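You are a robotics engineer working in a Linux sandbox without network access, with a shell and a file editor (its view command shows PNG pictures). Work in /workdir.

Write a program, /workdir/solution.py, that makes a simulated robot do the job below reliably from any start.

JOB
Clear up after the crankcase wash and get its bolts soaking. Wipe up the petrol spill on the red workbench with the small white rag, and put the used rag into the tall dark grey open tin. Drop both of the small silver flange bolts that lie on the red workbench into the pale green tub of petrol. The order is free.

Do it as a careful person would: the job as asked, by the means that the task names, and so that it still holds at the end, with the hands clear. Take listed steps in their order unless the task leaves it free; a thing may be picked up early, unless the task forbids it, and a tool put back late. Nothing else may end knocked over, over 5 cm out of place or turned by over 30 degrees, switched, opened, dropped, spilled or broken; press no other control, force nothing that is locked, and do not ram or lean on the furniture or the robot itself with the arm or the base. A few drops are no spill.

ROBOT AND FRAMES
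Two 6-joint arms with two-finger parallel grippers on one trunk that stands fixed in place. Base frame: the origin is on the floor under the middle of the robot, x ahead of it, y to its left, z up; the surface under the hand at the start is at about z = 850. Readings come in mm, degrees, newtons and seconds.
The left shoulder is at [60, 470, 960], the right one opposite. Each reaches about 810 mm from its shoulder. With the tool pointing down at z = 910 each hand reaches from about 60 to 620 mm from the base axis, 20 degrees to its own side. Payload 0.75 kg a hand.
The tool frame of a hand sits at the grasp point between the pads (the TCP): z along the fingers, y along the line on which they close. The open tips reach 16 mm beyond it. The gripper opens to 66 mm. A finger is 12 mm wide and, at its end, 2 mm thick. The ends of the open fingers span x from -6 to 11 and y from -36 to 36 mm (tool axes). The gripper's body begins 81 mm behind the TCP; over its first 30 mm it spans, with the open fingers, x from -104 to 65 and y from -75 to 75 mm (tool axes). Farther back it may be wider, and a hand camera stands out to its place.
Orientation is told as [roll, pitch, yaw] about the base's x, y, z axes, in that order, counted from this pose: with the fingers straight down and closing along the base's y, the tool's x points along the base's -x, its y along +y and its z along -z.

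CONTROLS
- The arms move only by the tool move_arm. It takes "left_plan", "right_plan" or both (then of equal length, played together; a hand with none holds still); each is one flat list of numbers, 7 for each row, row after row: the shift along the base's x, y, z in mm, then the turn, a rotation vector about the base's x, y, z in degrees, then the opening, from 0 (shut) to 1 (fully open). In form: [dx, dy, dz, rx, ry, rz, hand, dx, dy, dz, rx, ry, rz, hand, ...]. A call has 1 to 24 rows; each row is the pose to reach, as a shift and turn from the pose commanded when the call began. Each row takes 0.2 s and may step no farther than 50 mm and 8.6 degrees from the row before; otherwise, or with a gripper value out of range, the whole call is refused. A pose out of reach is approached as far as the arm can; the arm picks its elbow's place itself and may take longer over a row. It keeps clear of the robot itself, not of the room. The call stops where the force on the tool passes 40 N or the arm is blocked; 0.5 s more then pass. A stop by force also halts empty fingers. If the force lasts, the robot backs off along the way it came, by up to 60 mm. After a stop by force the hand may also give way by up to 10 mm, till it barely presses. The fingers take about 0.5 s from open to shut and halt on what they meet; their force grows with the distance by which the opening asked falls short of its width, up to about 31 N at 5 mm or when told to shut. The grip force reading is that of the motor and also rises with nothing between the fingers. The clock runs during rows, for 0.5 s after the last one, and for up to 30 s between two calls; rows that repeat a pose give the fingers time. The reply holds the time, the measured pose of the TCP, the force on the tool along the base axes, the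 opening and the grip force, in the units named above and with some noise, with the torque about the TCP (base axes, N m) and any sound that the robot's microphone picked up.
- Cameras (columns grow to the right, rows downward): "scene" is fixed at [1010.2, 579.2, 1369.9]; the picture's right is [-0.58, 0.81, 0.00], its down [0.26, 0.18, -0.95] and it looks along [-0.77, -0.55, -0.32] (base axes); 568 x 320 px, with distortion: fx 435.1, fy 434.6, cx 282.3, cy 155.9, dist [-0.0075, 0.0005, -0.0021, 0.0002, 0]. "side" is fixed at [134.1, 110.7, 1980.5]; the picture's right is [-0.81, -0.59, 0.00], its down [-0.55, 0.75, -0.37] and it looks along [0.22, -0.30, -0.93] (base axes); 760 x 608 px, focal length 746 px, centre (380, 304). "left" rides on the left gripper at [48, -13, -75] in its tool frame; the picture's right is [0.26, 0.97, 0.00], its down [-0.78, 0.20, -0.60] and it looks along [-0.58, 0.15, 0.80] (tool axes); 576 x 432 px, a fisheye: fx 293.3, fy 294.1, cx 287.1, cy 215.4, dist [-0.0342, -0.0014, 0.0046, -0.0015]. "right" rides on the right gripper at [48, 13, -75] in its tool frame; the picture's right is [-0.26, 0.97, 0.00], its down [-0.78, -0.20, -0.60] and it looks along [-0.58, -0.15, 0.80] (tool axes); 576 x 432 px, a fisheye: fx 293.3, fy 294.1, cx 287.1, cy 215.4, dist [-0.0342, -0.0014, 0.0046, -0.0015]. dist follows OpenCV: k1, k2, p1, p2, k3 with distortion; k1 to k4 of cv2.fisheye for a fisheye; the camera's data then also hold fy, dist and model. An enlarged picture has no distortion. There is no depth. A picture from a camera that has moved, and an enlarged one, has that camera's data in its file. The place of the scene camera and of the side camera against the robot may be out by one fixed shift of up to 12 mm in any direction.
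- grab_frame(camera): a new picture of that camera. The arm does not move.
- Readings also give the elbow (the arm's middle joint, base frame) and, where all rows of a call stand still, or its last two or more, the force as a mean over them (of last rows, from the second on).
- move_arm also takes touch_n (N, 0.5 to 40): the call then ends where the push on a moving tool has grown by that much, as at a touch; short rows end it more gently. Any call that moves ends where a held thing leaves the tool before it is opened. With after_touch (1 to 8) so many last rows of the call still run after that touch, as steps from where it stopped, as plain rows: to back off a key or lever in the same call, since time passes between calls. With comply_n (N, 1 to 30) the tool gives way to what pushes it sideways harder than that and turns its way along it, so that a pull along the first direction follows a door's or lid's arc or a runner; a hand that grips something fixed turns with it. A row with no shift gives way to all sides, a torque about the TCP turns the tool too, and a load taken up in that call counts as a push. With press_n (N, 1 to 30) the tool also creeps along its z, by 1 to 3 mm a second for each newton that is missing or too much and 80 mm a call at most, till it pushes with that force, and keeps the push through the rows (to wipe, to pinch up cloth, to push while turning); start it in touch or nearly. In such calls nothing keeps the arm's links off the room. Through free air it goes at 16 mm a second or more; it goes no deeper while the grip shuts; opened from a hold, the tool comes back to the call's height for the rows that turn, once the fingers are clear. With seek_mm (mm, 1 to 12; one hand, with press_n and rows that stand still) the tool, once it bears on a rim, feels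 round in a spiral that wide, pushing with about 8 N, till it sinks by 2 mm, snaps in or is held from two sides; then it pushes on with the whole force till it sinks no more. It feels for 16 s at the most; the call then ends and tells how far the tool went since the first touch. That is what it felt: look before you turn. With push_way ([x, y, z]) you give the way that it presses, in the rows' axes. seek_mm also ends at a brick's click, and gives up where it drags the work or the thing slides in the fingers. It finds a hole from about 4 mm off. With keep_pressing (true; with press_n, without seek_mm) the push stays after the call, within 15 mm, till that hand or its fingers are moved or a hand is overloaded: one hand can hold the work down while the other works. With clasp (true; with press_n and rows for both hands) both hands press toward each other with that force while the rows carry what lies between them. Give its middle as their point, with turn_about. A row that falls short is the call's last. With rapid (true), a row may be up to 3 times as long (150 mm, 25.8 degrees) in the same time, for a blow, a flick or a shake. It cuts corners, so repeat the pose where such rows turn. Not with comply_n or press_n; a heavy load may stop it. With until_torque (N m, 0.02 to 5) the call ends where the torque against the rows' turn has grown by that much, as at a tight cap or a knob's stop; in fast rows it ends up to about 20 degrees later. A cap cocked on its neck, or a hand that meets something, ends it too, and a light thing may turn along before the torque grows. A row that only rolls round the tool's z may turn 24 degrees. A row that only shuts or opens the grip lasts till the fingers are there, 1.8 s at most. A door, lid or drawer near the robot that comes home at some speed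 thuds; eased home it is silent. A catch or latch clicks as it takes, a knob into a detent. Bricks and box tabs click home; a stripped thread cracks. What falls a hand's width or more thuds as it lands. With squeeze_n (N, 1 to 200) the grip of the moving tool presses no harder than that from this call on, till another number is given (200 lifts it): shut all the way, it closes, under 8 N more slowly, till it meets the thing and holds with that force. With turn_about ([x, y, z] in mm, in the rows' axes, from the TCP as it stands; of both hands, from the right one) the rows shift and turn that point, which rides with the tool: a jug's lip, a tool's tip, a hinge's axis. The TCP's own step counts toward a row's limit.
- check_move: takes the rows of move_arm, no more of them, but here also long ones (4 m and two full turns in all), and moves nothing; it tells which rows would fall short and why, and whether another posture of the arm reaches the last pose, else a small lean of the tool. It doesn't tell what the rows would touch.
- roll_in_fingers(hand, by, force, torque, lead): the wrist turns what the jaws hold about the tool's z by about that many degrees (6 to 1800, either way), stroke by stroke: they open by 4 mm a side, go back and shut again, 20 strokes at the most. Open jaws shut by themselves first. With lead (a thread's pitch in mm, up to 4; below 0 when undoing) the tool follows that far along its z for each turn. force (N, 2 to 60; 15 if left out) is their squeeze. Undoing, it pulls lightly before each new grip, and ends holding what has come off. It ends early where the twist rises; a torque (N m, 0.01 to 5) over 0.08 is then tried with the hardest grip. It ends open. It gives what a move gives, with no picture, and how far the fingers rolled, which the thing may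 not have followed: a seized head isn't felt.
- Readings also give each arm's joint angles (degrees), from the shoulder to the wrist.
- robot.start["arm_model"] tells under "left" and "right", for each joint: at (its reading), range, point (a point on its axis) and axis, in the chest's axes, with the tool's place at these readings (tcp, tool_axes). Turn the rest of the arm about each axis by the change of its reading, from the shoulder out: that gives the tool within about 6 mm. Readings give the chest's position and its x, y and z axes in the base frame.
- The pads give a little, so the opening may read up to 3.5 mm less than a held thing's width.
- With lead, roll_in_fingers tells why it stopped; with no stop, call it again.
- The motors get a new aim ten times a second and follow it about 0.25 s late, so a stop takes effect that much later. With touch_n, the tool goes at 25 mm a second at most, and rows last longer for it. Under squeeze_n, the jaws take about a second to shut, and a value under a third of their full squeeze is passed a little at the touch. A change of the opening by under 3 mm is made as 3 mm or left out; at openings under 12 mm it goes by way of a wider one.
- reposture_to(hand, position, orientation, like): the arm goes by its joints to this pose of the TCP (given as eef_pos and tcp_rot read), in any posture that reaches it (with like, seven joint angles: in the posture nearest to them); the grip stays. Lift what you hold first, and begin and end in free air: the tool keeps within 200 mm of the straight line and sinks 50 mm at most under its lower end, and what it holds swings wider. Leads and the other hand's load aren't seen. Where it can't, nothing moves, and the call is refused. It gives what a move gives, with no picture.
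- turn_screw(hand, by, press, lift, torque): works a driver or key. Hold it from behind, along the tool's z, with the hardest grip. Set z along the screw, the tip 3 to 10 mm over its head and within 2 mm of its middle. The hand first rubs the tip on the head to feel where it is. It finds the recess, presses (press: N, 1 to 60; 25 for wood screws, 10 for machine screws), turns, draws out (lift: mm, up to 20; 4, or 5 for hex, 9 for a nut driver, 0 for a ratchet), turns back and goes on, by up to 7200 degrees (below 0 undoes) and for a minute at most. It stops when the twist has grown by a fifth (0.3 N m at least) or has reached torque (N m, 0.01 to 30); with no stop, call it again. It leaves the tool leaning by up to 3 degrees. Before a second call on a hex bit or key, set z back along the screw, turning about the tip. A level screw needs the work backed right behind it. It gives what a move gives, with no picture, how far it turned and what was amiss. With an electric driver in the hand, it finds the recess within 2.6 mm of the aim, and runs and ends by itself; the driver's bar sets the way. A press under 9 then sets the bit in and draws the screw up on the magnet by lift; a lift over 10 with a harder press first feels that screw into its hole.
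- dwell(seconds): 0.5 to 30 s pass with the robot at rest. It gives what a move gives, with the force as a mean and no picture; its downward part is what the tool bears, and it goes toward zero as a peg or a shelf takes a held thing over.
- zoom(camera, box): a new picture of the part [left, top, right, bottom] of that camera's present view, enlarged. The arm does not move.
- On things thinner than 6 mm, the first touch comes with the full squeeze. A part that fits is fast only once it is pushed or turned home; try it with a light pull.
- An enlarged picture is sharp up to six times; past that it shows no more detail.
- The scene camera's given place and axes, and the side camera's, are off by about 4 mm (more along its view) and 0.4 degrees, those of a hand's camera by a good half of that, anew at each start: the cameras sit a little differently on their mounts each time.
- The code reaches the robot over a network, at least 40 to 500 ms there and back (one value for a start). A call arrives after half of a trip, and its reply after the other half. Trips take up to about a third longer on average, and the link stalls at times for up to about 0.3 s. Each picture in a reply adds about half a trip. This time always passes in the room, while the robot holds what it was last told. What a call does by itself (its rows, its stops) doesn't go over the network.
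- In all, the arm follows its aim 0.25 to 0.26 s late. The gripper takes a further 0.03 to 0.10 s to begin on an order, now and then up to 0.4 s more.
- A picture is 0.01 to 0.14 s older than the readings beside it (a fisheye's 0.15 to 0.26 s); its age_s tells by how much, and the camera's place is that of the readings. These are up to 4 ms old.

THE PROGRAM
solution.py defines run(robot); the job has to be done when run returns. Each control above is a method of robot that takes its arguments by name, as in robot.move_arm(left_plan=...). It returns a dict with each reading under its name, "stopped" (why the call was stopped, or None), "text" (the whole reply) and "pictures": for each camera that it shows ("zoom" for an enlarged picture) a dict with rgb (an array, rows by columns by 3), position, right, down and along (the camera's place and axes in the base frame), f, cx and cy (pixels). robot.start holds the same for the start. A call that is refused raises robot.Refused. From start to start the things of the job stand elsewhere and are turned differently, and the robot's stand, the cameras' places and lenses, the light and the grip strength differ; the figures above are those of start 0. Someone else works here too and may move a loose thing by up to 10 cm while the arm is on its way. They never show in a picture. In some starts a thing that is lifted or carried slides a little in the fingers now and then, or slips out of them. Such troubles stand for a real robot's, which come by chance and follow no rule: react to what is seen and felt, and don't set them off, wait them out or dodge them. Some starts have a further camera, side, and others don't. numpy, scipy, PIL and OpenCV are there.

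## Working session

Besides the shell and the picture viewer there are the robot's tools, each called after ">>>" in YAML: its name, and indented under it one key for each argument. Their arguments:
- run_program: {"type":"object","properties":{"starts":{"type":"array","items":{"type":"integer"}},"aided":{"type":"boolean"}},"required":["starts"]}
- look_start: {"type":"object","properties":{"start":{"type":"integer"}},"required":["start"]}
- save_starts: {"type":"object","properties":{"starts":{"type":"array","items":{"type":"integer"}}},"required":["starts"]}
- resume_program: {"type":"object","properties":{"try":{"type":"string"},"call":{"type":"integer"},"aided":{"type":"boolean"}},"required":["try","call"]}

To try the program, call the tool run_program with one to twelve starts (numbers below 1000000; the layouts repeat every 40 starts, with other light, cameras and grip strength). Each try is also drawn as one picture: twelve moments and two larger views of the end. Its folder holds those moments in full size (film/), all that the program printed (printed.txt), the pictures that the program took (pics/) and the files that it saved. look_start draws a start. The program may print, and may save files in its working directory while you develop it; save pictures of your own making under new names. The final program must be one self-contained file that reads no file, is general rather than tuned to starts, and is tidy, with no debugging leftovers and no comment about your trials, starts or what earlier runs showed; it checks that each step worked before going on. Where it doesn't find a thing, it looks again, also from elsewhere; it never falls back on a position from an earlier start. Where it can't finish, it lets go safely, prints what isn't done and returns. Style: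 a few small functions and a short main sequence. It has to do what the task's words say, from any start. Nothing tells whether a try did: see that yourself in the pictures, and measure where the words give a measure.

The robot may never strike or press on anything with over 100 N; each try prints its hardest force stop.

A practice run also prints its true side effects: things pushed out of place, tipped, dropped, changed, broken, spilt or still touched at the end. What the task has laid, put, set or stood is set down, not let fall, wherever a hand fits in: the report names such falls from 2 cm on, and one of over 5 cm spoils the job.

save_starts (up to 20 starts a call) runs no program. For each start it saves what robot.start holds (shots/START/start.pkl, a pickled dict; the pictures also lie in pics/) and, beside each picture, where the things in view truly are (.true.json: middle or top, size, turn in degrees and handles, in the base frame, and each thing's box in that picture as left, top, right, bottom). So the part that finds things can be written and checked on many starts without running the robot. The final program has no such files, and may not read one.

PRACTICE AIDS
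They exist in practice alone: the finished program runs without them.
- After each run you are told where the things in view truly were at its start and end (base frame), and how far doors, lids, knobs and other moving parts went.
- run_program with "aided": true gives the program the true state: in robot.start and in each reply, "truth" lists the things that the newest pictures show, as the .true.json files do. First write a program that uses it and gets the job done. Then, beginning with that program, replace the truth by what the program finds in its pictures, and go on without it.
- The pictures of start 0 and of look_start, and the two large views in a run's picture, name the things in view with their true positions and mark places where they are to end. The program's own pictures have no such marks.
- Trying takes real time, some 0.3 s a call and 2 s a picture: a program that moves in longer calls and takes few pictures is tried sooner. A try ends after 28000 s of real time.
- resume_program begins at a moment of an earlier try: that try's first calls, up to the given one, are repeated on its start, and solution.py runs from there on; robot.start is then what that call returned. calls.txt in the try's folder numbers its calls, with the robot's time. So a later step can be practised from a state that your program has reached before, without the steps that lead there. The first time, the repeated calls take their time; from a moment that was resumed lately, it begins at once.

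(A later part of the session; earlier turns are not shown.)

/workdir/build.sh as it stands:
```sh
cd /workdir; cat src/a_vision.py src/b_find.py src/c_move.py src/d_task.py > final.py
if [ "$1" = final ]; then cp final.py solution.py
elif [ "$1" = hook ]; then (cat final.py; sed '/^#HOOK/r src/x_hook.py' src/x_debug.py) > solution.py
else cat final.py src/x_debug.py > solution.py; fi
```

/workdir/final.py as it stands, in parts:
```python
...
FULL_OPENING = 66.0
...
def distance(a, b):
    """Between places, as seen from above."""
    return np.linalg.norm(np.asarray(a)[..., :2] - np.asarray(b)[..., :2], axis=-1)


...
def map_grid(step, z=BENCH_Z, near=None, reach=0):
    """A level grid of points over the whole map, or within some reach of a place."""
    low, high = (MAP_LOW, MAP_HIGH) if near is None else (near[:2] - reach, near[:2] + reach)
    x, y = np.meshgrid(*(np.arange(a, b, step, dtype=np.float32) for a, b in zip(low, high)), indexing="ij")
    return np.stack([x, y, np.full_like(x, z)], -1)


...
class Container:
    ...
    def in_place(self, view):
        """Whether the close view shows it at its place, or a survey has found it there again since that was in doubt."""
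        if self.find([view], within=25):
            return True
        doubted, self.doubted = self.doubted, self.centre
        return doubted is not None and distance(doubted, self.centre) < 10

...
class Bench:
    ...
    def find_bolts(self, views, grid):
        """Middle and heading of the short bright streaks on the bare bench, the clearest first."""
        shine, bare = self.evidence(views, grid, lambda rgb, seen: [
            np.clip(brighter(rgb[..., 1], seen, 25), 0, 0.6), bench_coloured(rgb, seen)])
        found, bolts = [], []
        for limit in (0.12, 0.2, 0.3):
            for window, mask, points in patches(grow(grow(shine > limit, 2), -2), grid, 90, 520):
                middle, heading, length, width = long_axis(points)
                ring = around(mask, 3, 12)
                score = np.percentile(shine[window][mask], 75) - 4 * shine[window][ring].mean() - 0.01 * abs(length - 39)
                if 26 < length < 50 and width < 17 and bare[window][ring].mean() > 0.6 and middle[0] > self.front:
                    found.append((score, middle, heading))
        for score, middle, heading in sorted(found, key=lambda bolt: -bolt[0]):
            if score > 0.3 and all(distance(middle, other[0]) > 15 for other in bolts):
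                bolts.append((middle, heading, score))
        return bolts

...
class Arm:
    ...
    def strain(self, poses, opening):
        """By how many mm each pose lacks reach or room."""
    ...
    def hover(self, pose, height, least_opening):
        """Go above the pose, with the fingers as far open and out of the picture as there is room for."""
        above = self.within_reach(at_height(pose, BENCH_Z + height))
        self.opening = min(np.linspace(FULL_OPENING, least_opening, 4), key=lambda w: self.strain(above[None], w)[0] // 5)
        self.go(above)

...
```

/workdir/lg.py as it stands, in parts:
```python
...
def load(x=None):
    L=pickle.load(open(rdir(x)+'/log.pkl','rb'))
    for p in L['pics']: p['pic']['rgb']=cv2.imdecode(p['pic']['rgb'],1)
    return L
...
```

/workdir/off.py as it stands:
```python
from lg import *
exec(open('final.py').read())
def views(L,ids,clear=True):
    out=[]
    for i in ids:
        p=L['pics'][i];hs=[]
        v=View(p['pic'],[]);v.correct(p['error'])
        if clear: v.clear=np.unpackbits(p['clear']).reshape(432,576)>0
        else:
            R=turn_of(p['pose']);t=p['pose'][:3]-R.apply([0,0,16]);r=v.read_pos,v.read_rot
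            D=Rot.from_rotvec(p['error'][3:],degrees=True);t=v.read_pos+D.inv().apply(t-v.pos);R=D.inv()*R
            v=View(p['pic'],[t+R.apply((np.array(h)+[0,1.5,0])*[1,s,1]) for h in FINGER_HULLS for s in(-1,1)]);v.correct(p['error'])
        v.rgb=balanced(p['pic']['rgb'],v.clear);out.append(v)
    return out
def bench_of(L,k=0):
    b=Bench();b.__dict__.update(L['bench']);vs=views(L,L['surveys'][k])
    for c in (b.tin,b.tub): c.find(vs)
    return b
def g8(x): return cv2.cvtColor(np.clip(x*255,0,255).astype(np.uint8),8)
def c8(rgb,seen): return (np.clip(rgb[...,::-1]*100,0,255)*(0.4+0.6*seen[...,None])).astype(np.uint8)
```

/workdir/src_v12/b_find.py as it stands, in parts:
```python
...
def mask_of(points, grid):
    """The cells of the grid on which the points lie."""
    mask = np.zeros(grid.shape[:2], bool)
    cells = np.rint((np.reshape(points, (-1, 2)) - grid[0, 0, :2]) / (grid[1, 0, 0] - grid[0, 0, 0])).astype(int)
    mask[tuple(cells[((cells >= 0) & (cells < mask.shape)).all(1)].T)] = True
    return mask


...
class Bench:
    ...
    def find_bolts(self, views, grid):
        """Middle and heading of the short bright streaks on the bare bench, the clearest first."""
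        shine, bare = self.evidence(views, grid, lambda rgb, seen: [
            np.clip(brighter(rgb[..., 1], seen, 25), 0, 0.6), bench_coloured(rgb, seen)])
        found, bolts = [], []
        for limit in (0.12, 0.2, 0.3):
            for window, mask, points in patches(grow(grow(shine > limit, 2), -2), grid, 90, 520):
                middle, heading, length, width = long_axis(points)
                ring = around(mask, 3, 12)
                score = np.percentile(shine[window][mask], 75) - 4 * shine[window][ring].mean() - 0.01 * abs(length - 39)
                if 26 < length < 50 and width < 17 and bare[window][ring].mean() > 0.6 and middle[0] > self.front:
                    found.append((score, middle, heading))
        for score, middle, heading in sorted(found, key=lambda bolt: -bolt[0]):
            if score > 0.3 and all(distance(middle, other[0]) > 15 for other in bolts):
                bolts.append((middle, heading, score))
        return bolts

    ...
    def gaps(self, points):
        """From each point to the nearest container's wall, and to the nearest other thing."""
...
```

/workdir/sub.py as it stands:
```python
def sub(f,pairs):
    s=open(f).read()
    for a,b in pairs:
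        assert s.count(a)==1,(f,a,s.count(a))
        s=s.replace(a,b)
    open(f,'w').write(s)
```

```bash
cd /workdir && python3 - <<'EOF'
from sub import sub
sub('src/b_find.py',[
('''        found, bolts = [], []
        for limit in (0.12, 0.2, 0.3):''','''        bare[self.gaps(grid)[0] < 15] = 1  # in a container's shadow, or hidden by it
        found, bolts = [], []
        for limit in (0.12, 0.2, 0.3):'''),
])
EOF
bash build.sh hook; cat > t22.py <<'EOF'
from off import *
import glob,sys
from multiprocessing import Pool
def one(d):
    try: L=load(d)
    except Exception as e: return d+' no log'
    out=d
    for k,ids in enumerate(L['surveys'][:4]):
        b=bench_of(L,k);vs=views(L,ids)
        grid=map_grid(2.0)
        bolts=[x for x in b.find_bolts(vs,map_grid(1.0,855)) if b.others is None or not b.others[mask_of(x[0],grid)].any()]
        tr={}
        for i in ids:
            for t in L['pics'][i]['truth'] or []:
                if 'bolt' in t['name']: tr[t['name']]=np.array(t['centre'])
        out+=' | '+' '.join(('T' if any(distance(x[0],c)<10 for c in tr.values()) else 'F%d,%d:'%tuple(x[0]))+'%.2f'%x[2] for x in bolts)
    return out
if __name__=='__main__':
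    with Pool(4) as p:
        for r in p.imap(one,sorted(glob.glob('runs/01[1-4]_*'))): print(r[5:],flush=True)
EOF
nproc; timeout 570 python3 t22.py
```

```text
2
011_start1 | T0.50 T0.43 | 
011_start10 | T0.55 T0.43 | T0.55 T0.41 | 
011_start13 | T0.52 T0.47 | 
011_start15 | T0.54 T0.45 | 
011_start17 | T0.54 T0.53 | T0.53 T0.50 | T0.54 T0.51 | T0.55 T0.52
011_start18 | T0.54 T0.42 | 
011_start19 | T0.53 T0.51 | 
011_start2 | T0.53 T0.52 | 
011_start4 | T0.57 T0.52 | 
011_start5 | T0.54 T0.49 | 
011_start8 | T0.54 T0.51 | 
011_start9 | T0.54 T0.50 | T0.52 | 
012_start17 | T0.54 T0.51 | T0.52 | T0.48 | T0.49
012_start2 | T0.54 T0.53 |  |  | F582,-146:0.31
012_start44 | T0.55 T0.52 | F317,185:0.31 | 
012_start49 | T0.55 T0.48 | T0.57 T0.51 | T0.50 | T0.50
012_start50 | T0.56 T0.41 | T0.53 T0.40 | T0.56 T0.42 | 
012_start53 | T0.54 T0.46 | 
012_start55 | T0.54 T0.42 |  |  | 
012_start58 | T0.52 T0.41 | T0.53 T0.45 | 
012_start81 | T0.54 T0.48 |  | 
012_start85 | T0.56 T0.48 | 
012_start88 | T0.52 T0.51 | 
012_start99 | T0.54 T0.52 F643,-62:0.32 |  | 
013_start121 | T0.54 T0.49 | T0.56 T0.46 | T0.56 T0.51 | T0.56 T0.47
013_start125 | T0.54 T0.49 |  | 
013_start128 | T0.51 T0.51 |  | 
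013_start139 | T0.52 T0.50 | T0.55 T0.47 | T0.59 | T0.57
013_start55 | T0.54 T0.43 | F345,-200:0.30 | 
013_start57 | T0.55 T0.53 | 
013_start82 | T0.54 T0.45 |  | 
013_start84 | T0.57 T0.52 | T0.58 T0.52 | 
013_start89 | T0.56 T0.49 | T0.54 T0.52 | 
013_start90 | T0.55 T0.42 F575,-124:0.30 | T0.55 T0.42 | F510,-202:0.36 | 
013_start93 | T0.53 T0.48 |  | 
013_start98 | T0.51 T0.41 |  | 
014_start161 | T0.54 T0.52 | T0.53 T0.52 | 
014_start179 | T0.53 T0.50 F639,-61:0.32 | T0.56 T0.50 F639,-61:0.30 | T0.58 F640,-61:0.35 | T0.58
```

```bash
cd /workdir && python3 - <<'EOF'
from sub import sub
sub('src/b_find.py',[
('"""Whether the close view shows it at its place, or a survey has found it there again since that was in doubt."""',
 '"""Whether the close view shows it at its place, or a survey has confirmed that place since the last doubt."""'),
('''                score = np.percentile(shine[window][mask], 75) - 4 * shine[window][ring].mean() - 0.01 * abs(length - 39)
                if 26 < length < 50 and width < 17 and bare[window][ring].mean() > 0.6 and middle[0] > self.front:
                    found.append((score, middle, heading))
''','''                contrast = np.percentile(shine[window][mask], 75) - 4 * shine[window][ring].mean()
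                if 26 < length < 50 and width < 17 and bare[window][ring].mean() > 0.6 and middle[0] > self.front:
                    found.append((contrast - 0.01 * abs(length - 39), middle, heading))
'''),
('"""Middle and heading of the short bright streaks on the bare bench, the clearest first."""',
 '"""Middle, heading and score of the short bright streaks on the bare bench, the clearest first."""'),
])
sub('src/c_move.py',[
('''        self.opening = min(np.linspace(FULL_OPENING, least_opening, 4), key=lambda w: self.strain(above[None], w)[0] // 5)
''','''        openings = np.linspace(FULL_OPENING, least_opening, 4)
        self.opening = min(openings, key=lambda opening: self.strain(above[None], opening)[0] // 5)
''')])
EOF
bash build.sh hook; awk 'length>120{print FILENAME": "FNR": "length}' src/[a-d]_*.py; python3 -c "
print([n%40 for n in (400000,513203,777006,90007,123451,250012,333334,654336,999977,31418,71649,880005)])"; python3 -m pyflakes final.py 2>&1 | head
```

```text
[0, 3, 6, 7, 11, 12, 14, 16, 17, 18, 9, 5]
python3.13: No module named pyflakes
```

>>> run_program:
  starts: [179]
  aided: true

```text
start 179: the program ran to its end; ended at 487 s after 260 calls; force stops 0; side effects: none; picture: runs/015_start179/film.png
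truly, at the start (base frame, mm): white rag middle [590.0, -119.0, 850.0], its own corners [[651.0, -163.0, 851.0], [627.0, -82.0, 850.0], [548.0, -85.0, 850.0], [529.0, -141.0, 850.0]], 100% lying open; waste petrol tin middle [413.0, -365.0, 925.0], turned 92.0 degrees; short flange bolt middle [208.0, 33.0, 857.0], turned -148.0 degrees; pale green tub middle [316.0, 123.0, 893.0], turned -30.0 degrees; medium flange bolt middle [268.0, -236.0, 856.0], turned 42.0 degrees; lid middle [520.0, 470.0, 1065.0], turned 90.0 degrees; motor oil bottle middle [520.0, 470.0, 961.0], turned 90.0 degrees; air valve middle [462.0, -501.0, 976.0], turned to 0.0 degrees (shut 0.0, open 90.0); measuring jug middle [530.0, 310.0, 922.0], turned -70.0 degrees; degreaser spray trigger middle [520.0, 123.0, 1075.0], turned to -0.0 degrees (shut 0.0, open 20.0); degreaser spray middle [520.0, 160.0, 985.0], turned 90.0 degrees
truly, at the end (base frame, mm): white rag middle [394.0, -373.0, 859.0], its own corners [[423.0, -385.0, 854.0], [433.0, -350.0, 856.0], [358.0, -348.0, 856.0], [365.0, -393.0, 855.0]], 59% lying open; waste petrol tin middle [413.0, -365.0, 925.0], turned 92.0 degrees; short flange bolt middle [335.0, 119.0, 860.0], turned -118.0 degrees; pale green tub middle [316.0, 123.0, 893.0], turned -30.0 degrees; medium flange bolt middle [340.0, 105.0, 875.0], turned 124.0 degrees; lid middle [520.0, 470.0, 1065.0], turned 90.0 degrees; air valve middle [462.0, -501.0, 976.0], turned to 0.0 degrees (shut 0.0, open 90.0); motor oil bottle middle [520.0, 470.0, 961.0], turned 90.0 degrees; measuring jug middle [530.0, 310.0, 922.0], turned -70.0 degrees; degreaser spray trigger middle [520.0, 123.0, 1075.0], turned to -0.0 degrees (shut 0.0, open 20.0); degreaser spray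 middle [520.0, 160.0, 985.0], turned 90.0 degrees
truly, parts that move: air valve turns from 0 (shut) to 90 (open) degrees: 0 at the start, 0 to 0 on the way, 0 at the end; degreaser spray trigger turns from 0 (shut) to 20 (open) degrees: -0 at the start, -0 to -0 on the way, -0 at the end
Looking again: hook left the bolt by the tub.
All done.
```

```bash
cd /workdir && bash build.sh
```

```text
(no output)
```

>>> run_program:
  starts: [400000,513203,777006,90007,123451,250012,333334,654336,999977,31418,71649,880005]

```text
start 400000: the program ran to its end; ended at 292 s after 177 calls; force stops 0; side effects: none; picture: runs/016_start400000/film.png
truly, at the start (base frame, mm): white rag middle [590.0, -119.0, 850.0], its own corners [[651.0, -162.0, 851.0], [627.0, -82.0, 850.0], [548.0, -85.0, 850.0], [530.0, -140.0, 850.0]], 100% lying open; waste petrol tin middle [420.0, -363.0, 925.0], turned 2.0 degrees; short flange bolt middle [417.0, -61.0, 857.0], turned -116.0 degrees; pale green tub middle [338.0, 88.0, 893.0], turned -176.0 degrees; medium flange bolt middle [316.0, -250.0, 856.0], turned -153.0 degrees; lid middle [520.0, 470.0, 1065.0], turned 90.0 degrees; motor oil bottle middle [520.0, 470.0, 961.0], turned 90.0 degrees; air valve middle [462.0, -501.0, 976.0], turned to 0.0 degrees (shut 0.0, open 90.0); measuring jug middle [530.0, 310.0, 922.0], turned -70.0 degrees; degreaser spray trigger middle [520.0, 124.0, 1075.0], turned to -0.0 degrees (shut 0.0, open 20.0); degreaser spray middle [520.0, 160.0, 985.0], turned 90.0 degrees
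truly, at the end (base frame, mm): white rag middle [397.0, -373.0, 862.0], its own corners [[425.0, -390.0, 854.0], [401.0, -355.0, 854.0], [379.0, -374.0, 854.0], [397.0, -404.0, 859.0]], 33% lying open; waste petrol tin middle [420.0, -363.0, 925.0], turned 2.0 degrees; short flange bolt middle [306.0, 79.0, 860.0], turned -84.0 degrees; pale green tub middle [327.0, 79.0, 893.0], turned 180.0 degrees; medium flange bolt middle [334.0, 76.0, 858.0], turned -125.0 degrees; lid middle [520.0, 470.0, 1065.0], turned 90.0 degrees; air valve middle [462.0, -501.0, 976.0], turned to 0.0 degrees (shut 0.0, open 90.0); motor oil bottle middle [520.0, 470.0, 961.0], turned 90.0 degrees; measuring jug middle [530.0, 310.0, 922.0], turned -70.0 degrees; degreaser spray trigger middle [520.0, 124.0, 1075.0], turned to -0.0 degrees (shut 0.0, open 20.0); degreaser spray middle [520.0, 160.0, 985.0], turned 90.0 degrees
truly, parts that move: air valve turns from 0 (shut) to 90 (open) degrees: 0 at the start, 0 to 0 on the way, 0 at the end; degreaser spray trigger turns from 0 (shut) to 20 (open) degrees: -0 at the start, -0 to -0 on the way, -0 at the end
All done.

start 513203: the program ran to its end; ended at 385 s after 182 calls; force stops 0; side effects: none; picture: runs/016_start513203/film.png
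truly, at the start (base frame, mm): white rag middle [640.0, 181.0, 850.0], its own corners [[701.0, 137.0, 851.0], [677.0, 218.0, 850.0], [598.0, 215.0, 850.0], [579.0, 159.0, 850.0]], 100% lying open; waste petrol tin middle [414.0, -110.0, 925.0], turned 135.0 degrees; short flange bolt middle [405.0, 274.0, 857.0], turned 121.0 degrees; pale green tub middle [412.0, 372.0, 893.0], turned -125.0 degrees; medium flange bolt middle [376.0, 82.0, 856.0], turned 71.0 degrees; degreaser spray trigger middle [570.0, 423.0, 1075.0], turned to -0.0 degrees (shut 0.0, open 20.0); air valve middle [512.0, -201.0, 976.0], turned to 0.0 degrees (shut 0.0, open 90.0); degreaser spray middle [570.0, 460.0, 985.0], turned 90.0 degrees; chrome collar middle [560.0, 320.0, 860.0], turned 90.0 degrees
truly, at the end (base frame, mm): white rag middle [403.0, -107.0, 858.0], its own corners [[418.0, -167.0, 858.0], [401.0, -110.0, 854.0], [412.0, -65.0, 854.0], [366.0, -90.0, 855.0]], 54% lying open; waste petrol tin middle [414.0, -110.0, 925.0], turned 135.0 degrees; short flange bolt middle [392.0, 363.0, 863.0], turned 69.0 degrees; pale green tub middle [412.0, 372.0, 893.0], turned -125.0 degrees; medium flange bolt middle [400.0, 353.0, 857.0], turned 120.0 degrees; degreaser spray trigger middle [570.0, 423.0, 1075.0], turned to -0.0 degrees (shut 0.0, open 20.0); degreaser spray middle [570.0, 460.0, 985.0], turned 90.0 degrees; measuring jug middle [580.0, 610.0, 922.0], turned -70.0 degrees; air valve middle [512.0, -201.0, 976.0], turned to 0.0 degrees (shut 0.0, open 90.0); chrome collar middle [560.0, 320.0, 860.0], turned 90.0 degrees; motor oil bottle middle [570.0, 770.0, 961.0], turned 90.0 degrees
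truly, parts that move: degreaser spray trigger turns from 0 (shut) to 20 (open) degrees: -0 at the start, -0 to -0 on the way, -0 at the end; air valve turns from 0 (shut) to 90 (open) degrees: 0 at the start, 0 to 0 on the way, 0 at the end
All done.

start 777006: the program ran to its end; ended at 394 s after 235 calls; force stops 0; side effects: none; picture: runs/016_start777006/film.png
truly, at the start (base frame, mm): white rag middle [640.0, 181.0, 850.0], its own corners [[701.0, 137.0, 851.0], [677.0, 218.0, 850.0], [598.0, 215.0, 850.0], [579.0, 159.0, 850.0]], 100% lying open; waste petrol tin middle [412.0, -11.0, 925.0], turned 36.0 degrees; short flange bolt middle [257.0, 271.0, 857.0], turned 20.0 degrees; pale green tub middle [400.0, 390.0, 893.0], turned -105.0 degrees; medium flange bolt middle [305.0, 117.0, 856.0], turned -90.0 degrees; degreaser spray trigger middle [570.0, 423.0, 1075.0], turned to -0.0 degrees (shut 0.0, open 20.0); air valve middle [512.0, -201.0, 976.0], turned to 0.0 degrees (shut 0.0, open 90.0); degreaser spray middle [570.0, 460.0, 985.0], turned 90.0 degrees; chrome collar middle [560.0, 320.0, 860.0], turned 90.0 degrees
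truly, at the end (base frame, mm): white rag middle [404.0, -12.0, 859.0], its own corners [[430.0, -63.0, 856.0], [402.0, -24.0, 854.0], [394.0, 35.0, 854.0], [375.0, 4.0, 854.0]], 49% lying open; waste petrol tin middle [412.0, -11.0, 925.0], turned 36.0 degrees; short flange bolt middle [420.0, 412.0, 858.0], turned -19.0 degrees; pale green tub middle [400.0, 390.0, 893.0], turned -105.0 degrees; medium flange bolt middle [400.0, 377.0, 858.0], turned -143.0 degrees; degreaser spray trigger middle [570.0, 423.0, 1075.0], turned to -0.0 degrees (shut 0.0, open 20.0); degreaser spray middle [570.0, 460.0, 985.0], turned 90.0 degrees; air valve middle [512.0, -201.0, 976.0], turned to 0.0 degrees (shut 0.0, open 90.0); measuring jug middle [580.0, 610.0, 922.0], turned -70.0 degrees; chrome collar middle [560.0, 320.0, 860.0], turned 90.0 degrees
truly, parts that move: degreaser spray trigger turns from 0 (shut) to 20 (open) degrees: -0 at the start, -0 to -0 on the way, -0 at the end; air valve turns from 0 (shut) to 90 (open) degrees: 0 at the start, 0 to 0 on the way, 0 at the end
Looking again: the fingers missed the bolt.
All done.

start 90007: the program ran to its end; ended at 365 s after 189 calls; force stops 0; side effects: none; picture: runs/016_start90007/film.png
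truly, at the start (base frame, mm): white rag middle [640.0, -119.0, 850.0], its own corners [[701.0, -163.0, 851.0], [677.0, -82.0, 850.0], [598.0, -85.0, 850.0], [579.0, -141.0, 850.0]], 100% lying open; waste petrol tin middle [470.0, -290.0, 925.0], turned -89.0 degrees; short flange bolt middle [251.0, 17.0, 857.0], turned 111.0 degrees; pale green tub middle [402.0, 60.0, 893.0], turned 53.0 degrees; medium flange bolt middle [288.0, -206.0, 856.0], turned -86.0 degrees; lid middle [570.0, 470.0, 1065.0], turned 90.0 degrees; motor oil bottle middle [570.0, 470.0, 961.0], turned 90.0 degrees; measuring jug middle [580.0, 310.0, 922.0], turned -70.0 degrees; air valve middle [512.0, -501.0, 976.0], turned to 0.0 degrees (shut 0.0, open 90.0); degreaser spray trigger middle [570.0, 123.0, 1075.0], turned to -0.0 degrees (shut 0.0, open 20.0)
truly, at the end (base frame, mm): white rag middle [452.0, -289.0, 860.0], its own corners [[479.0, -306.0, 856.0], [460.0, -266.0, 854.0], [418.0, -290.0, 854.0], [418.0, -308.0, 855.0]], 38% lying open; waste petrol tin middle [470.0, -290.0, 925.0], turned -89.0 degrees; short flange bolt middle [393.0, 79.0, 860.0], turned 119.0 degrees; pale green tub middle [402.0, 60.0, 893.0], turned 53.0 degrees; medium flange bolt middle [413.0, 40.0, 857.0], turned -130.0 degrees; air valve middle [512.0, -501.0, 976.0], turned to 0.0 degrees (shut 0.0, open 90.0); lid middle [570.0, 470.0, 1065.0], turned 90.0 degrees; motor oil bottle middle [570.0, 470.0, 961.0], turned 90.0 degrees; measuring jug middle [580.0, 310.0, 922.0], turned -70.0 degrees; degreaser spray trigger middle [570.0, 123.0, 1075.0], turned to -0.0 degrees (shut 0.0, open 20.0)
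truly, parts that move: air valve turns from 0 (shut) to 90 (open) degrees: 0 at the start, 0 to 0 on the way, 0 at the end; degreaser spray trigger turns from 0 (shut) to 20 (open) degrees: -0 at the start, -0 to -0 on the way, -0 at the end
All done.

start 123451: the program ran to its end; ended at 409 s after 192 calls; force stops 0; side effects: none; picture: runs/016_start123451/film.png
truly, at the start (base frame, mm): white rag middle [640.0, -69.0, 850.0], its own corners [[701.0, -113.0, 851.0], [677.0, -32.0, 850.0], [598.0, -35.0, 850.0], [579.0, -91.0, 850.0]], 100% lying open; waste petrol tin middle [409.0, -308.0, 925.0], turned 145.0 degrees; short flange bolt middle [307.0, -92.0, 857.0], turned -153.0 degrees; pale green tub middle [334.0, 167.0, 893.0], turned 72.0 degrees; medium flange bolt middle [290.0, 56.0, 856.0], turned -68.0 degrees; lid middle [570.0, 520.0, 1065.0], turned 90.0 degrees; motor oil bottle middle [570.0, 520.0, 961.0], turned 90.0 degrees; air valve middle [512.0, -451.0, 976.0], turned to 0.0 degrees (shut 0.0, open 90.0); measuring jug middle [580.0, 360.0, 922.0], turned -70.0 degrees; degreaser spray trigger middle [570.0, 173.0, 1075.0], turned to -0.0 degrees (shut 0.0, open 20.0); degreaser spray middle [570.0, 210.0, 985.0], turned 90.0 degrees
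truly, at the end (base frame, mm): white rag middle [388.0, -305.0, 860.0], its own corners [[386.0, -333.0, 854.0], [399.0, -299.0, 854.0], [353.0, -317.0, 855.0], [367.0, -275.0, 857.0]], 36% lying open; waste petrol tin middle [409.0, -308.0, 925.0], turned 145.0 degrees; short flange bolt middle [325.0, 188.0, 860.0], turned -153.0 degrees; pale green tub middle [334.0, 167.0, 893.0], turned 72.0 degrees; medium flange bolt middle [328.0, 160.0, 858.0], turned -57.0 degrees; air valve middle [512.0, -451.0, 976.0], turned to 0.0 degrees (shut 0.0, open 90.0); lid middle [570.0, 520.0, 1065.0], turned 90.0 degrees; motor oil bottle middle [570.0, 520.0, 961.0], turned 90.0 degrees; measuring jug middle [580.0, 360.0, 922.0], turned -70.0 degrees; degreaser spray trigger middle [570.0, 173.0, 1075.0], turned to -0.0 degrees (shut 0.0, open 20.0); degreaser spray middle [570.0, 210.0, 985.0], turned 90.0 degrees
truly, parts that move: air valve turns from 0 (shut) to 90 (open) degrees: 0 at the start, 0 to 0 on the way, 0 at the end; degreaser spray trigger turns from 0 (shut) to 20 (open) degrees: -0 at the start, -0 to -0 on the way, -0 at the end
All done.

start 250012: the program ran to its end; ended at 338 s after 180 calls; force stops 0; side effects: none; picture: runs/016_start250012/film.png
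truly, at the start (base frame, mm): white rag middle [640.0, 181.0, 850.0], its own corners [[701.0, 137.0, 851.0], [677.0, 218.0, 850.0], [598.0, 215.0, 850.0], [579.0, 159.0, 850.0]], 100% lying open; waste petrol tin middle [338.0, -17.0, 925.0], turned -148.0 degrees; short flange bolt middle [362.0, 215.0, 857.0], turned 90.0 degrees; pale green tub middle [352.0, 427.0, 893.0], turned -172.0 degrees; medium flange bolt middle [333.0, 121.0, 856.0], turned 156.0 degrees; degreaser spray trigger middle [570.0, 423.0, 1075.0], turned to -0.0 degrees (shut 0.0, open 20.0); degreaser spray middle [570.0, 460.0, 985.0], turned 90.0 degrees; air valve middle [512.0, -201.0, 976.0], turned to 0.0 degrees (shut 0.0, open 90.0); chrome collar middle [560.0, 320.0, 860.0], turned 90.0 degrees
truly, at the end (base frame, mm): white rag middle [332.0, -10.0, 858.0], its own corners [[376.0, -41.0, 854.0], [338.0, -13.0, 854.0], [323.0, 38.0, 859.0], [310.0, 8.0, 854.0]], 43% lying open; waste petrol tin middle [338.0, -17.0, 925.0], turned -148.0 degrees; short flange bolt middle [328.0, 411.0, 857.0], turned 131.0 degrees; pale green tub middle [352.0, 427.0, 893.0], turned -172.0 degrees; medium flange bolt middle [333.0, 432.0, 860.0], turned 152.0 degrees; degreaser spray trigger middle [570.0, 423.0, 1075.0], turned to -0.0 degrees (shut 0.0, open 20.0); degreaser spray middle [570.0, 460.0, 985.0], turned 90.0 degrees; measuring jug middle [580.0, 610.0, 922.0], turned -70.0 degrees; air valve middle [512.0, -201.0, 976.0], turned to 0.0 degrees (shut 0.0, open 90.0); chrome collar middle [560.0, 320.0, 860.0], turned 90.0 degrees; motor oil bottle middle [570.0, 770.0, 961.0], turned 90.0 degrees
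truly, parts that move: degreaser spray trigger turns from 0 (shut) to 20 (open) degrees: -0 at the start, -0 to -0 on the way, -0 at the end; air valve turns from 0 (shut) to 90 (open) degrees: 0 at the start, 0 to 0 on the way, 0 at the end
All done.

start 333334: the program ran to its end; ended at 318 s after 182 calls; force stops 0; side effects: none; picture: runs/016_start333334/film.png
truly, at the start (base frame, mm): white rag middle [640.0, 181.0, 850.0], its own corners [[701.0, 137.0, 851.0], [677.0, 218.0, 850.0], [598.0, 215.0, 850.0], [579.0, 159.0, 850.0]], 100% lying open; waste petrol tin middle [463.0, -5.0, 925.0], turned 100.0 degrees; short flange bolt middle [482.0, 231.0, 857.0], turned -54.0 degrees; pale green tub middle [369.0, 328.0, 893.0], turned -51.0 degrees; medium flange bolt middle [263.0, 169.0, 856.0], turned 29.0 degrees; degreaser spray trigger middle [570.0, 423.0, 1075.0], turned to -0.0 degrees (shut 0.0, open 20.0); degreaser spray middle [570.0, 460.0, 985.0], turned 90.0 degrees; air valve middle [512.0, -201.0, 976.0], turned to 0.0 degrees (shut 0.0, open 90.0); chrome collar middle [560.0, 320.0, 860.0], turned 90.0 degrees
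truly, at the end (base frame, mm): white rag middle [454.0, -8.0, 859.0], its own corners [[478.0, -48.0, 854.0], [449.0, -26.0, 854.0], [447.0, 41.0, 855.0], [422.0, 2.0, 854.0]], 44% lying open; waste petrol tin middle [463.0, -5.0, 925.0], turned 100.0 degrees; short flange bolt middle [371.0, 304.0, 857.0], turned -10.0 degrees; pale green tub middle [369.0, 328.0, 893.0], turned -51.0 degrees; medium flange bolt middle [389.0, 329.0, 857.0], turned -52.0 degrees; degreaser spray trigger middle [570.0, 423.0, 1075.0], turned to -0.0 degrees (shut 0.0, open 20.0); degreaser spray middle [570.0, 460.0, 985.0], turned 90.0 degrees; air valve middle [512.0, -201.0, 976.0], turned to 0.0 degrees (shut 0.0, open 90.0); measuring jug middle [580.0, 610.0, 922.0], turned -70.0 degrees; chrome collar middle [560.0, 320.0, 860.0], turned 90.0 degrees
truly, parts that move: degreaser spray trigger turns from 0 (shut) to 20 (open) degrees: -0 at the start, -0 to -0 on the way, -0 at the end; air valve turns from 0 (shut) to 90 (open) degrees: 0 at the start, 0 to 0 on the way, 0 at the end
All done.

start 654336: the program ran to its end; ended at 349 s after 181 calls; force stops 0; side effects: none; picture: runs/016_start654336/film.png
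truly, at the start (base frame, mm): white rag middle [640.0, -169.0, 850.0], its own corners [[701.0, -213.0, 851.0], [677.0, -132.0, 850.0], [598.0, -135.0, 850.0], [579.0, -191.0, 850.0]], 100% lying open; waste petrol tin middle [437.0, -442.0, 925.0], turned 110.0 degrees; short flange bolt middle [342.0, 24.0, 857.0], turned -29.0 degrees; pale green tub middle [450.0, 50.0, 893.0], turned 151.0 degrees; medium flange bolt middle [288.0, -67.0, 856.0], turned -161.0 degrees; lid middle [570.0, 420.0, 1065.0], turned 90.0 degrees; motor oil bottle middle [570.0, 420.0, 961.0], turned 90.0 degrees; degreaser spray trigger middle [570.0, 73.0, 1075.0], turned to -0.0 degrees (shut 0.0, open 20.0); measuring jug middle [580.0, 260.0, 922.0], turned -70.0 degrees
truly, at the end (base frame, mm): white rag middle [419.0, -437.0, 859.0], its own corners [[432.0, -458.0, 854.0], [449.0, -432.0, 855.0], [427.0, -401.0, 855.0], [396.0, -415.0, 854.0]], 49% lying open; waste petrol tin middle [437.0, -442.0, 925.0], turned 110.0 degrees; short flange bolt middle [444.0, 39.0, 857.0], turned -26.0 degrees; pale green tub middle [450.0, 50.0, 893.0], turned 151.0 degrees; medium flange bolt middle [460.0, 66.0, 857.0], turned -172.0 degrees; lid middle [570.0, 420.0, 1065.0], turned 90.0 degrees; air valve middle [512.0, -551.0, 976.0], turned to 0.0 degrees (shut 0.0, open 90.0); motor oil bottle middle [570.0, 420.0, 961.0], turned 90.0 degrees; measuring jug middle [580.0, 260.0, 922.0], turned -70.0 degrees
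truly, parts that move: degreaser spray trigger turns from 0 (shut) to 20 (open) degrees: -0 at the start, -0 to -0 on the way, -0 at the end; air valve turns from 0 (shut) to 90 (open) degrees: 0 at the start, 0 to 0 on the way, 0 at the end
All done.

start 999977: the program ran to its end; ended at 439 s after 230 calls; force stops 1, the hardest at 40 N; side effects: none; picture: runs/016_start999977/film.png
truly, at the start (base frame, mm): white rag middle [640.0, 181.0, 850.0], its own corners [[701.0, 137.0, 851.0], [677.0, 218.0, 850.0], [598.0, 215.0, 850.0], [579.0, 159.0, 850.0]], 100% lying open; waste petrol tin middle [407.0, -47.0, 925.0], turned -155.0 degrees; short flange bolt middle [338.0, 360.0, 857.0], turned -178.0 degrees; pale green tub middle [324.0, 281.0, 893.0], turned -177.0 degrees; medium flange bolt middle [302.0, 193.0, 856.0], turned 128.0 degrees; degreaser spray trigger middle [570.0, 423.0, 1075.0], turned to -0.0 degrees (shut 0.0, open 20.0); air valve middle [512.0, -201.0, 976.0], turned to 0.0 degrees (shut 0.0, open 90.0); degreaser spray middle [570.0, 460.0, 985.0], turned 90.0 degrees
truly, at the end (base frame, mm): white rag middle [412.0, -35.0, 857.0], its own corners [[412.0, -99.0, 854.0], [422.0, -33.0, 854.0], [409.0, 11.0, 861.0], [390.0, -14.0, 854.0]], 53% lying open; waste petrol tin middle [407.0, -46.0, 925.0], turned -154.0 degrees; short flange bolt middle [329.0, 290.0, 858.0], turned -136.0 degrees; pale green tub middle [324.0, 281.0, 893.0], turned -177.0 degrees; medium flange bolt middle [307.0, 263.0, 860.0], turned 139.0 degrees; degreaser spray trigger middle [570.0, 423.0, 1075.0], turned to -0.0 degrees (shut 0.0, open 20.0); degreaser spray middle [570.0, 460.0, 985.0], turned 90.0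 degrees; air valve middle [512.0, -201.0, 976.0], turned to 0.0 degrees (shut 0.0, open 90.0); measuring jug middle [580.0, 610.0, 922.0], turned -70.0 degrees; chrome collar middle [560.0, 320.0, 860.0], turned 90.0 degrees
truly, parts that move: degreaser spray trigger turns from 0 (shut) to 20 (open) degrees: -0 at the start, -0 to -0 on the way, -0 at the end; air valve turns from 0 (shut) to 90 (open) degrees: 0 at the start, 0 to 0 on the way, 0 at the end
Looking again: the left arm was stopped: stopped in row 1 (left hand): the force on the tool passed its limit at 40 N (the readings are from after the stop); the commanded pose is now the measured one.
All done.

start 31418: the program ran to its end; ended at 340 s after 178 calls; force stops 0; side effects: none; picture: runs/016_start31418/film.png
truly, at the start (base frame, mm): white rag middle [640.0, 181.0, 850.0], its own corners [[701.0, 137.0, 851.0], [677.0, 218.0, 850.0], [598.0, 215.0, 850.0], [579.0, 159.0, 850.0]], 100% lying open; waste petrol tin middle [454.0, -45.0, 925.0], turned -108.0 degrees; short flange bolt middle [321.0, 176.0, 857.0], turned 33.0 degrees; pale green tub middle [347.0, 380.0, 893.0], turned 147.0 degrees; medium flange bolt middle [406.0, 84.0, 856.0], turned 176.0 degrees; degreaser spray trigger middle [570.0, 423.0, 1075.0], turned to -0.0 degrees (shut 0.0, open 20.0); air valve middle [512.0, -201.0, 976.0], turned to 0.0 degrees (shut 0.0, open 90.0); degreaser spray middle [570.0, 460.0, 985.0], turned 90.0 degrees; chrome collar middle [560.0, 320.0, 860.0], turned 90.0 degrees
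truly, at the end (base frame, mm): white rag middle [451.0, -41.0, 859.0], its own corners [[480.0, -96.0, 854.0], [456.0, -42.0, 854.0], [453.0, 2.0, 854.0], [425.0, -15.0, 854.0]], 49% lying open; waste petrol tin middle [454.0, -45.0, 925.0], turned -108.0 degrees; short flange bolt middle [370.0, 381.0, 857.0], turned -47.0 degrees; pale green tub middle [347.0, 380.0, 893.0], turned 147.0 degrees; medium flange bolt middle [323.0, 386.0, 874.0], turned 158.0 degrees; degreaser spray trigger middle [570.0, 423.0, 1075.0], turned to -0.0 degrees (shut 0.0, open 20.0); degreaser spray middle [570.0, 460.0, 985.0], turned 90.0 degrees; air valve middle [512.0, -201.0, 976.0], turned to 0.0 degrees (shut 0.0, open 90.0); measuring jug middle [580.0, 610.0, 922.0], turned -70.0 degrees; chrome collar middle [560.0, 320.0, 860.0], turned 90.0 degrees
truly, parts that move: degreaser spray trigger turns from 0 (shut) to 20 (open) degrees: -0 at the start, -0 to -0 on the way, -0 at the end; air valve turns from 0 (shut) to 90 (open) degrees: 0 at the start, 0 to 0 on the way, 0 at the end
All done.

start 71649: the program ran to its end; ended at 335 s after 183 calls; force stops 0; side effects: none; picture: runs/016_start71649/film.png
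truly, at the start (base frame, mm): white rag middle [640.0, -119.0, 850.0], its own corners [[701.0, -163.0, 851.0], [677.0, -82.0, 850.0], [598.0, -85.0, 850.0], [579.0, -141.0, 850.0]], 100% lying open; waste petrol tin middle [422.0, -401.0, 925.0], turned 107.0 degrees; short flange bolt middle [354.0, 31.0, 857.0], turned -126.0 degrees; pale green tub middle [396.0, 140.0, 893.0], turned -164.0 degrees; medium flange bolt middle [302.0, -13.0, 856.0], turned -108.0 degrees; lid middle [570.0, 470.0, 1065.0], turned 90.0 degrees; motor oil bottle middle [570.0, 470.0, 961.0], turned 90.0 degrees; measuring jug middle [580.0, 310.0, 922.0], turned -70.0 degrees; air valve middle [512.0, -501.0, 976.0], turned to 0.0 degrees (shut 0.0, open 90.0)
truly, at the end (base frame, mm): white rag middle [415.0, -399.0, 863.0], its own corners [[425.0, -415.0, 854.0], [456.0, -378.0, 864.0], [394.0, -393.0, 854.0], [369.0, -404.0, 854.0]], 39% lying open; waste petrol tin middle [422.0, -401.0, 925.0], turned 107.0 degrees; short flange bolt middle [398.0, 123.0, 860.0], turned -56.0 degrees; pale green tub middle [396.0, 140.0, 893.0], turned -165.0 degrees; medium flange bolt middle [407.0, 145.0, 860.0], turned -59.0 degrees; air valve middle [512.0, -501.0, 976.0], turned to 0.0 degrees (shut 0.0, open 90.0); lid middle [570.0, 470.0, 1065.0], turned 90.0 degrees; motor oil bottle middle [570.0, 470.0, 961.0], turned 90.0 degrees; measuring jug middle [580.0, 310.0, 922.0], turned -70.0 degrees; degreaser spray trigger middle [570.0, 123.0, 1075.0], turned to -0.0 degrees (shut 0.0, open 20.0)
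truly, parts that move: air valve turns from 0 (shut) to 90 (open) degrees: 0 at the start, 0 to 0 on the way, 0 at the end; degreaser spray trigger turns from 0 (shut) to 20 (open) degrees: -0 at the start, -0 to -0 on the way, -0 at the end
All done.

start 880005: the program ran to its end; ended at 332 s after 176 calls; force stops 0; side effects: none; picture: runs/016_start880005/film.png
truly, at the start (base frame, mm): white rag middle [640.0, 181.0, 850.0], its own corners [[701.0, 137.0, 851.0], [677.0, 218.0, 850.0], [598.0, 215.0, 850.0], [579.0, 159.0, 850.0]], 100% lying open; waste petrol tin middle [338.0, -29.0, 925.0], turned 159.0 degrees; short flange bolt middle [468.0, 247.0, 857.0], turned -14.0 degrees; pale green tub middle [398.0, 404.0, 893.0], turned 80.0 degrees; medium flange bolt middle [298.0, 206.0, 856.0], turned -175.0 degrees; degreaser spray trigger middle [570.0, 423.0, 1075.0], turned to -0.0 degrees (shut 0.0, open 20.0); air valve middle [512.0, -201.0, 976.0], turned to 0.0 degrees (shut 0.0, open 90.0); degreaser spray middle [570.0, 460.0, 985.0], turned 90.0 degrees; chrome collar middle [560.0, 320.0, 860.0], turned 90.0 degrees
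truly, at the end (base frame, mm): white rag middle [343.0, -26.0, 859.0], its own corners [[385.0, -52.0, 854.0], [351.0, -33.0, 854.0], [332.0, 16.0, 854.0], [307.0, -14.0, 854.0]], 44% lying open; waste petrol tin middle [338.0, -29.0, 925.0], turned 159.0 degrees; short flange bolt middle [405.0, 384.0, 857.0], turned 13.0 degrees; pale green tub middle [398.0, 404.0, 893.0], turned 80.0 degrees; medium flange bolt middle [384.0, 407.0, 858.0], turned 176.0 degrees; degreaser spray trigger middle [570.0, 423.0, 1075.0], turned to -0.0 degrees (shut 0.0, open 20.0); degreaser spray middle [570.0, 460.0, 985.0], turned 90.0 degrees; air valve middle [512.0, -201.0, 976.0], turned to 0.0 degrees (shut 0.0, open 90.0); measuring jug middle [580.0, 610.0, 922.0], turned -70.0 degrees; lid middle [570.0, 770.0, 1065.0], turned 90.0 degrees; chrome collar middle [560.0, 320.0, 860.0], turned 90.0 degrees
truly, parts that move: degreaser spray trigger turns from 0 (shut) to 20 (open) degrees: -0 at the start, -0 to -0 on the way, -0 at the end; air valve turns from 0 (shut) to 90 (open) degrees: 0 at the start, 0 to 0 on the way, 0 at the end
All done.
```

```bash
cd /workdir; echo ---400000; sed -n '53,200p' runs/016_start400000/log.txt | cut -c1-150 | grep -v like | head -75
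```

```text
---400000
   SURVEY [0, 1, 2, 3, 4, 5, 6, 7, 8, 9, 10, 11] tin [ 416. -361.] tub [335.  89.] rag ([588, -122], 7836) spill ([384, -146], 6660) front 186.0
== END survey 
48 t88/205 r 2 at [354, -129, 1140, -2, -5, 62] err [0, -1, 1, 0, -1, -1] F [-13, -16, -17] w 66.0 0.0  
49 t90/207 r 1 at [410, -61, 929, -2, -4, 63] err [-4, -1, -1, 0, 0, 0] F [-14, -16, -3] w 66.0 0.1  
   look 12 True [0.0, -1.7, 1.8, 3.2, 2.4, 0.3] true [406.3, -57.7, 932.0, 0.4, -7.6, 63.4]
   bolts [([413.9, -59.2], 67, 0.57)]
51 t92/213 r 2 at [415, -59, 931, -2, -5, 63] err [1, 0, -1, 0, 0, 0] F [-8, -10, -2] w 66.0 0.1  
52 t93/214 r 1 at [414, -58, 889, -3, -5, 63] err [0, 1, 4, 0, 0, 0] F [2, 2, 6] w 66.0 0.1  
   look 13 True [0.1, -1.2, 1.9, 3.1, 2.3, 0.1] true [414.5, -58.2, 889.1, -2.7, -4.8, 62.9]
   bolts [([413.6, -59.3], 66, 0.58)]
54 t95/218 r 1 at [413, -60, 855, -2, -4, 63] err [-1, 0, -1, 0, 0, 0] F [0, 1, 6] w 28.0 0.1  
55 t97/219 r 1 at [413, -60, 852, -2, -4, 63] err [0, 0, -3, 0, 0, 0] F [-3, -5, 7] w 28.0 0.0 P 
56 t99/221 r 1 at [411, -58, 852, -2, -4, 63] err [-1, 1, 0, 0, 0, 0] F [-2, -1, 6] w 4.0 33.3 P 
57 t100/224 r 1 at [410, -62, 903, -1, -2, 63] err [-2, -3, -27, 1, 2, 0] F [1, 0, -8] w 4.0 32.9  
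== END pinch 
== END take_bolt 
58 t102/225 r 1 at [407, -64, 1024, -2, -3, 63] err [3, 3, 15, -1, -1, 0] F [-9, -11, -10] w 4.0 33.3  
59 t104/227 r 2 at [335, 81, 1016, -13, -21, 60] err [2, -3, 7, -1, 0, 0] F [-12, -26, -10] w 4.0 33.0  
60 t105/228 r 1 at [338, 89, 984, -13, -21, 60] err [3, 0, 5, -1, 0, 0] F [2, 2, 7] w 4.0 33.0  
   look 14 True [1.8, -2.3, 3.1, 2.0, 2.4, 1.0] true [339.2, 86.7, 984.1, -12.2, -20.1, 60.9]
   find tub True [335.   87.5]
62 t107/234 r 2 at [335, 89, 974, -12, -20, 60] err [0, 1, -10, 0, 1, 0] F [6, 13, 7] w 4.0 32.9  
63 t108/235 r 1 at [334, 89, 971, -11, -20, 60] err [-1, 1, -8, 1, 1, 0] F [8, 18, 4] w 4.0 32.7  
64 t110/237 r 2 at [332, 84, 906, -11, -20, 60] err [-3, -4, -9, 1, 1, 0] F [11, 22, 0] w 4.0 33.2  
65 t112/241 r 1 at [332, 84, 907, -12, -20, 60] err [0, 0, 2, 0, 0, 0] F [9, 21, 1] w 26.0 0.0  
66 t114/244 r 2 at [336, 91, 989, -13, -22, 60] err [1, 4, 10, -1, -1, 0] F [-8, -14, -7] w 26.0 0.0  
== END deliver 
67 t116/248 r 2 at [312, -247, 998, -3, 5, 26] err [0, 2, 9, -1, 0, 0] F [10, 12, 1] w 66.0 0.2  
68 t118/249 r 1 at [310, -249, 941, -3, 5, 25] err [-2, -1, 11, -1, -1, 0] F [-1, -1, 5] w 66.0 0.0  
   look 15 True [-2.4, 0.6, 2.5, 2.9, 2.0, -0.4] true [306.1, -245.5, 938.5, -3.7, 4.0, 23.4]
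   bolts [([313.1, -247.6], -155, 0.53)]
70 t119/253 r 2 at [312, -249, 935, -2, 6, 25] err [-1, -2, -4, 0, 0, 0] F [-7, -7, -2] w 66.0 0.1  
71 t121/254 r 1 at [315, -246, 889, -3, 5, 26] err [2, 2, 4, 0, 0, 0] F [0, 1, 6] w 66.0 0.0  
   look 16 True [-1.6, 1.1, 2.0, 2.7, 2.0, -1.0] true [316.2, -246.1, 889.0, -2.5, 5.5, 25.0]
   bolts [([312.8, -247.5], -155, 0.51)]
73 t123/259 r 1 at [314, -249, 856, -3, 6, 25] err [2, -2, 0, 0, 0, 0] F [2, 0, 6] w 28.0 0.0  
74 t124/260 r 1 at [314, -249, 852, -3, 6, 25] err [0, 0, -4, 0, 0, 0] F [2, 0, 15] w 27.7 0.0 P 
75 t126/262 r 1 at [314, -248, 851, -3, 6, 25] err [-1, 0, -1, 0, 0, 0] F [-1, 0, 10] w 4.0 33.4 P 
76 t128/264 r 1 at [312, -251, 914, -1, 7, 25] err [-2, -2, -16, 1, 2, 0] F [2, 2, -8] w 4.0 32.8  
== END pinch 
== END take_bolt 
77 t130/265 r 1 at [315, -248, 1009, -1, 7, 25] err [3, 3, 0, 0, 0, 0] F [0, 1, -10] w 4.0 33.0  
78 t133/269 r 2 at [333, 83, 1014, -12, -22, 60] err [0, -1, 5, 0, -1, 0] F [-12, -26, -10] w 4.0 32.8  
79 t134/271 r 1 at [336, 87, 984, -12, -22, 60] err [1, -1, 5, 0, -1, 0] F [2, 3, 7] w 4.0 32.8  
   look 17 True [1.8, -2.6, 3.9, 2.1, 2.3, 0.9] true [338.8, 83.1, 988.2, -11.3, -21.4, 62.2]
   find tub True [329.   81.5]
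81 t136/274 r 2 at [329, 83, 976, -12, -20, 60] err [0, 1, -13, 0, 1, 0] F [6, 12, 5] w 4.0 32.8  
82 t138/276 r 2 at [327, 82, 912, -12, -20, 60] err [-2, 0, -3, 0, 0, 0] F [6, 16, 3] w 4.0 33.0  
83 t139/280 r 1 at [327, 81, 908, -12, -21, 60] err [0, -1, -4, 0, 0, 0] F [8, 19, 2] w 25.9 0.0  
84 t141/282 r 2 at [330, 83, 970, -12, -20, 60] err [1, 1, -9, 0, 1, 0] F [-2, -1, -9] w 26.0 0.2  
== END deliver 
85 t144/285 r 2 at [586, -123, 994, -23, -14, 30] err [-2, -1, 24, -2, -1, 0] F [-21, -14, -6] w 66.0 0.0  
86 t146/286 r 1 at [590, -121, 955, -22, -13, 30] err [2, 0, 5, 0, 0, 0] F [-1, 0, 5] w 66.0 0.1  
   look 18 True [-0.4, -5.7, 2.0, 2.7, 1.0, 0.5] true [590.1, -124.4, 952.6, -23.6, -13.0, 29.3]
88 t147/289 r 2 at [587, -123, 948, -21, -12, 30] err [-1, -1, -4, 0, 0, 0] F [-22, -15, -5] w 66.0 0.2  
89 t148/290 r 1 at [588, -122, 899, -22, -13, 30] err [0, 0, 4, 0, 0, 0] F [3, 2, 6] w 66.0 0.0  
   look 19 True [-4.3, -3.5, 3.3, 2.1, -0.5, -0.6] true [586.1, -121.5, 901.6, -23.4, -11.9, 29.2]
91 t150/294 r 1 at [587, -121, 859, -22, -12, 30] err [-1, 1, 3, 0, 0, 0] F [-10, -6, 5] w 40.0 0.0  
92 t152/300 r 1 at [590, -119, 859, -23, -13, 30] err [3, 2, 0, -1, -1, 0] F [0, 0, 10] w 40.0 0.1 P 
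93 t154/306 r 1 at [591, -120, 859, -23, -13, 30] err [1, -1, 0, 0, 0, 0] F [2, 2, 10] w 1.3 32.7 P 
94 t156/312 r 1 at [585, -124, 889, -19, -11, 30] err [-6, -4, -41, 3, 2, 0] F [2, 0, -7] w 1.3 33.3  
== END pinch 
== END take_rag 
95 t157/316 r 1 at [587, -123, 918, -19, -11, 30] err [1, 1, -2, 0, 0, 0] F [0, -1, -8] w 1.3 33.0  
96 t160/323 r 2 at [352, -207, 940, -2, 11, 31] err [2, 2, 20, -2, -1, 1] F [12, 12, -2] w 1.2 33.1  
97 t161/326 r 1 at [349, -210, 932, -1, 11, 30] err [-1, -1, 12, -1, -1, 0] F [3, 4, 4] w 1.2 32.0  
   look 20 True [-1.1, 0.0, 1.0, 3.0, 2.4, -0.2] true [347.1, -202.8, 926.3, 1.9, 10.3, 30.7]
99 t163/335 r 1 at [351, -209, 860, 0, 11, 30] err [1, 0, 4, 0, -1, 0] F [2, 1, 6] w 1.2 33.1  
100 t164/339 r 1 at [350, -210, 856, 0, 12, 30] err [0, -1, 0, 0, 0, 0] F [2, 2, 7] w 1.2 32.9  
101 t166/346 r 1 at [351, -210, 852, 0, 12, 30] err [1, 0, -4, 0, 0, 0] F [1, 0, 10] w 1.2 32.3 P 
105 t182/435 r 64 at [346, -89, 849, 0, 0, 30] err [6, -2, -2, 0, 0, 0] F [14, 13, 9] w 1.2 32.9 P 
106 t184/444 r 1 at [339, -89, 930, 2, 2, 30] err [-6, 0, -20, 2, 2, 0] F [2, 0, -8] w 1.2 33.1  
== END rub 
107 t186/450 r 2 at [428, -187, 947, 9, 4, 30] err [-3, 3, 18, -2, -2, 0] F [-17, -13, -4] w 1.2 33.2  
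108 t187/452 r 1 at [430, -190, 919, 11, 6, 30] err [-1, 0, -1, 1, 0, 0] F [-16, -12, -2] w 1.2 33.1  
```

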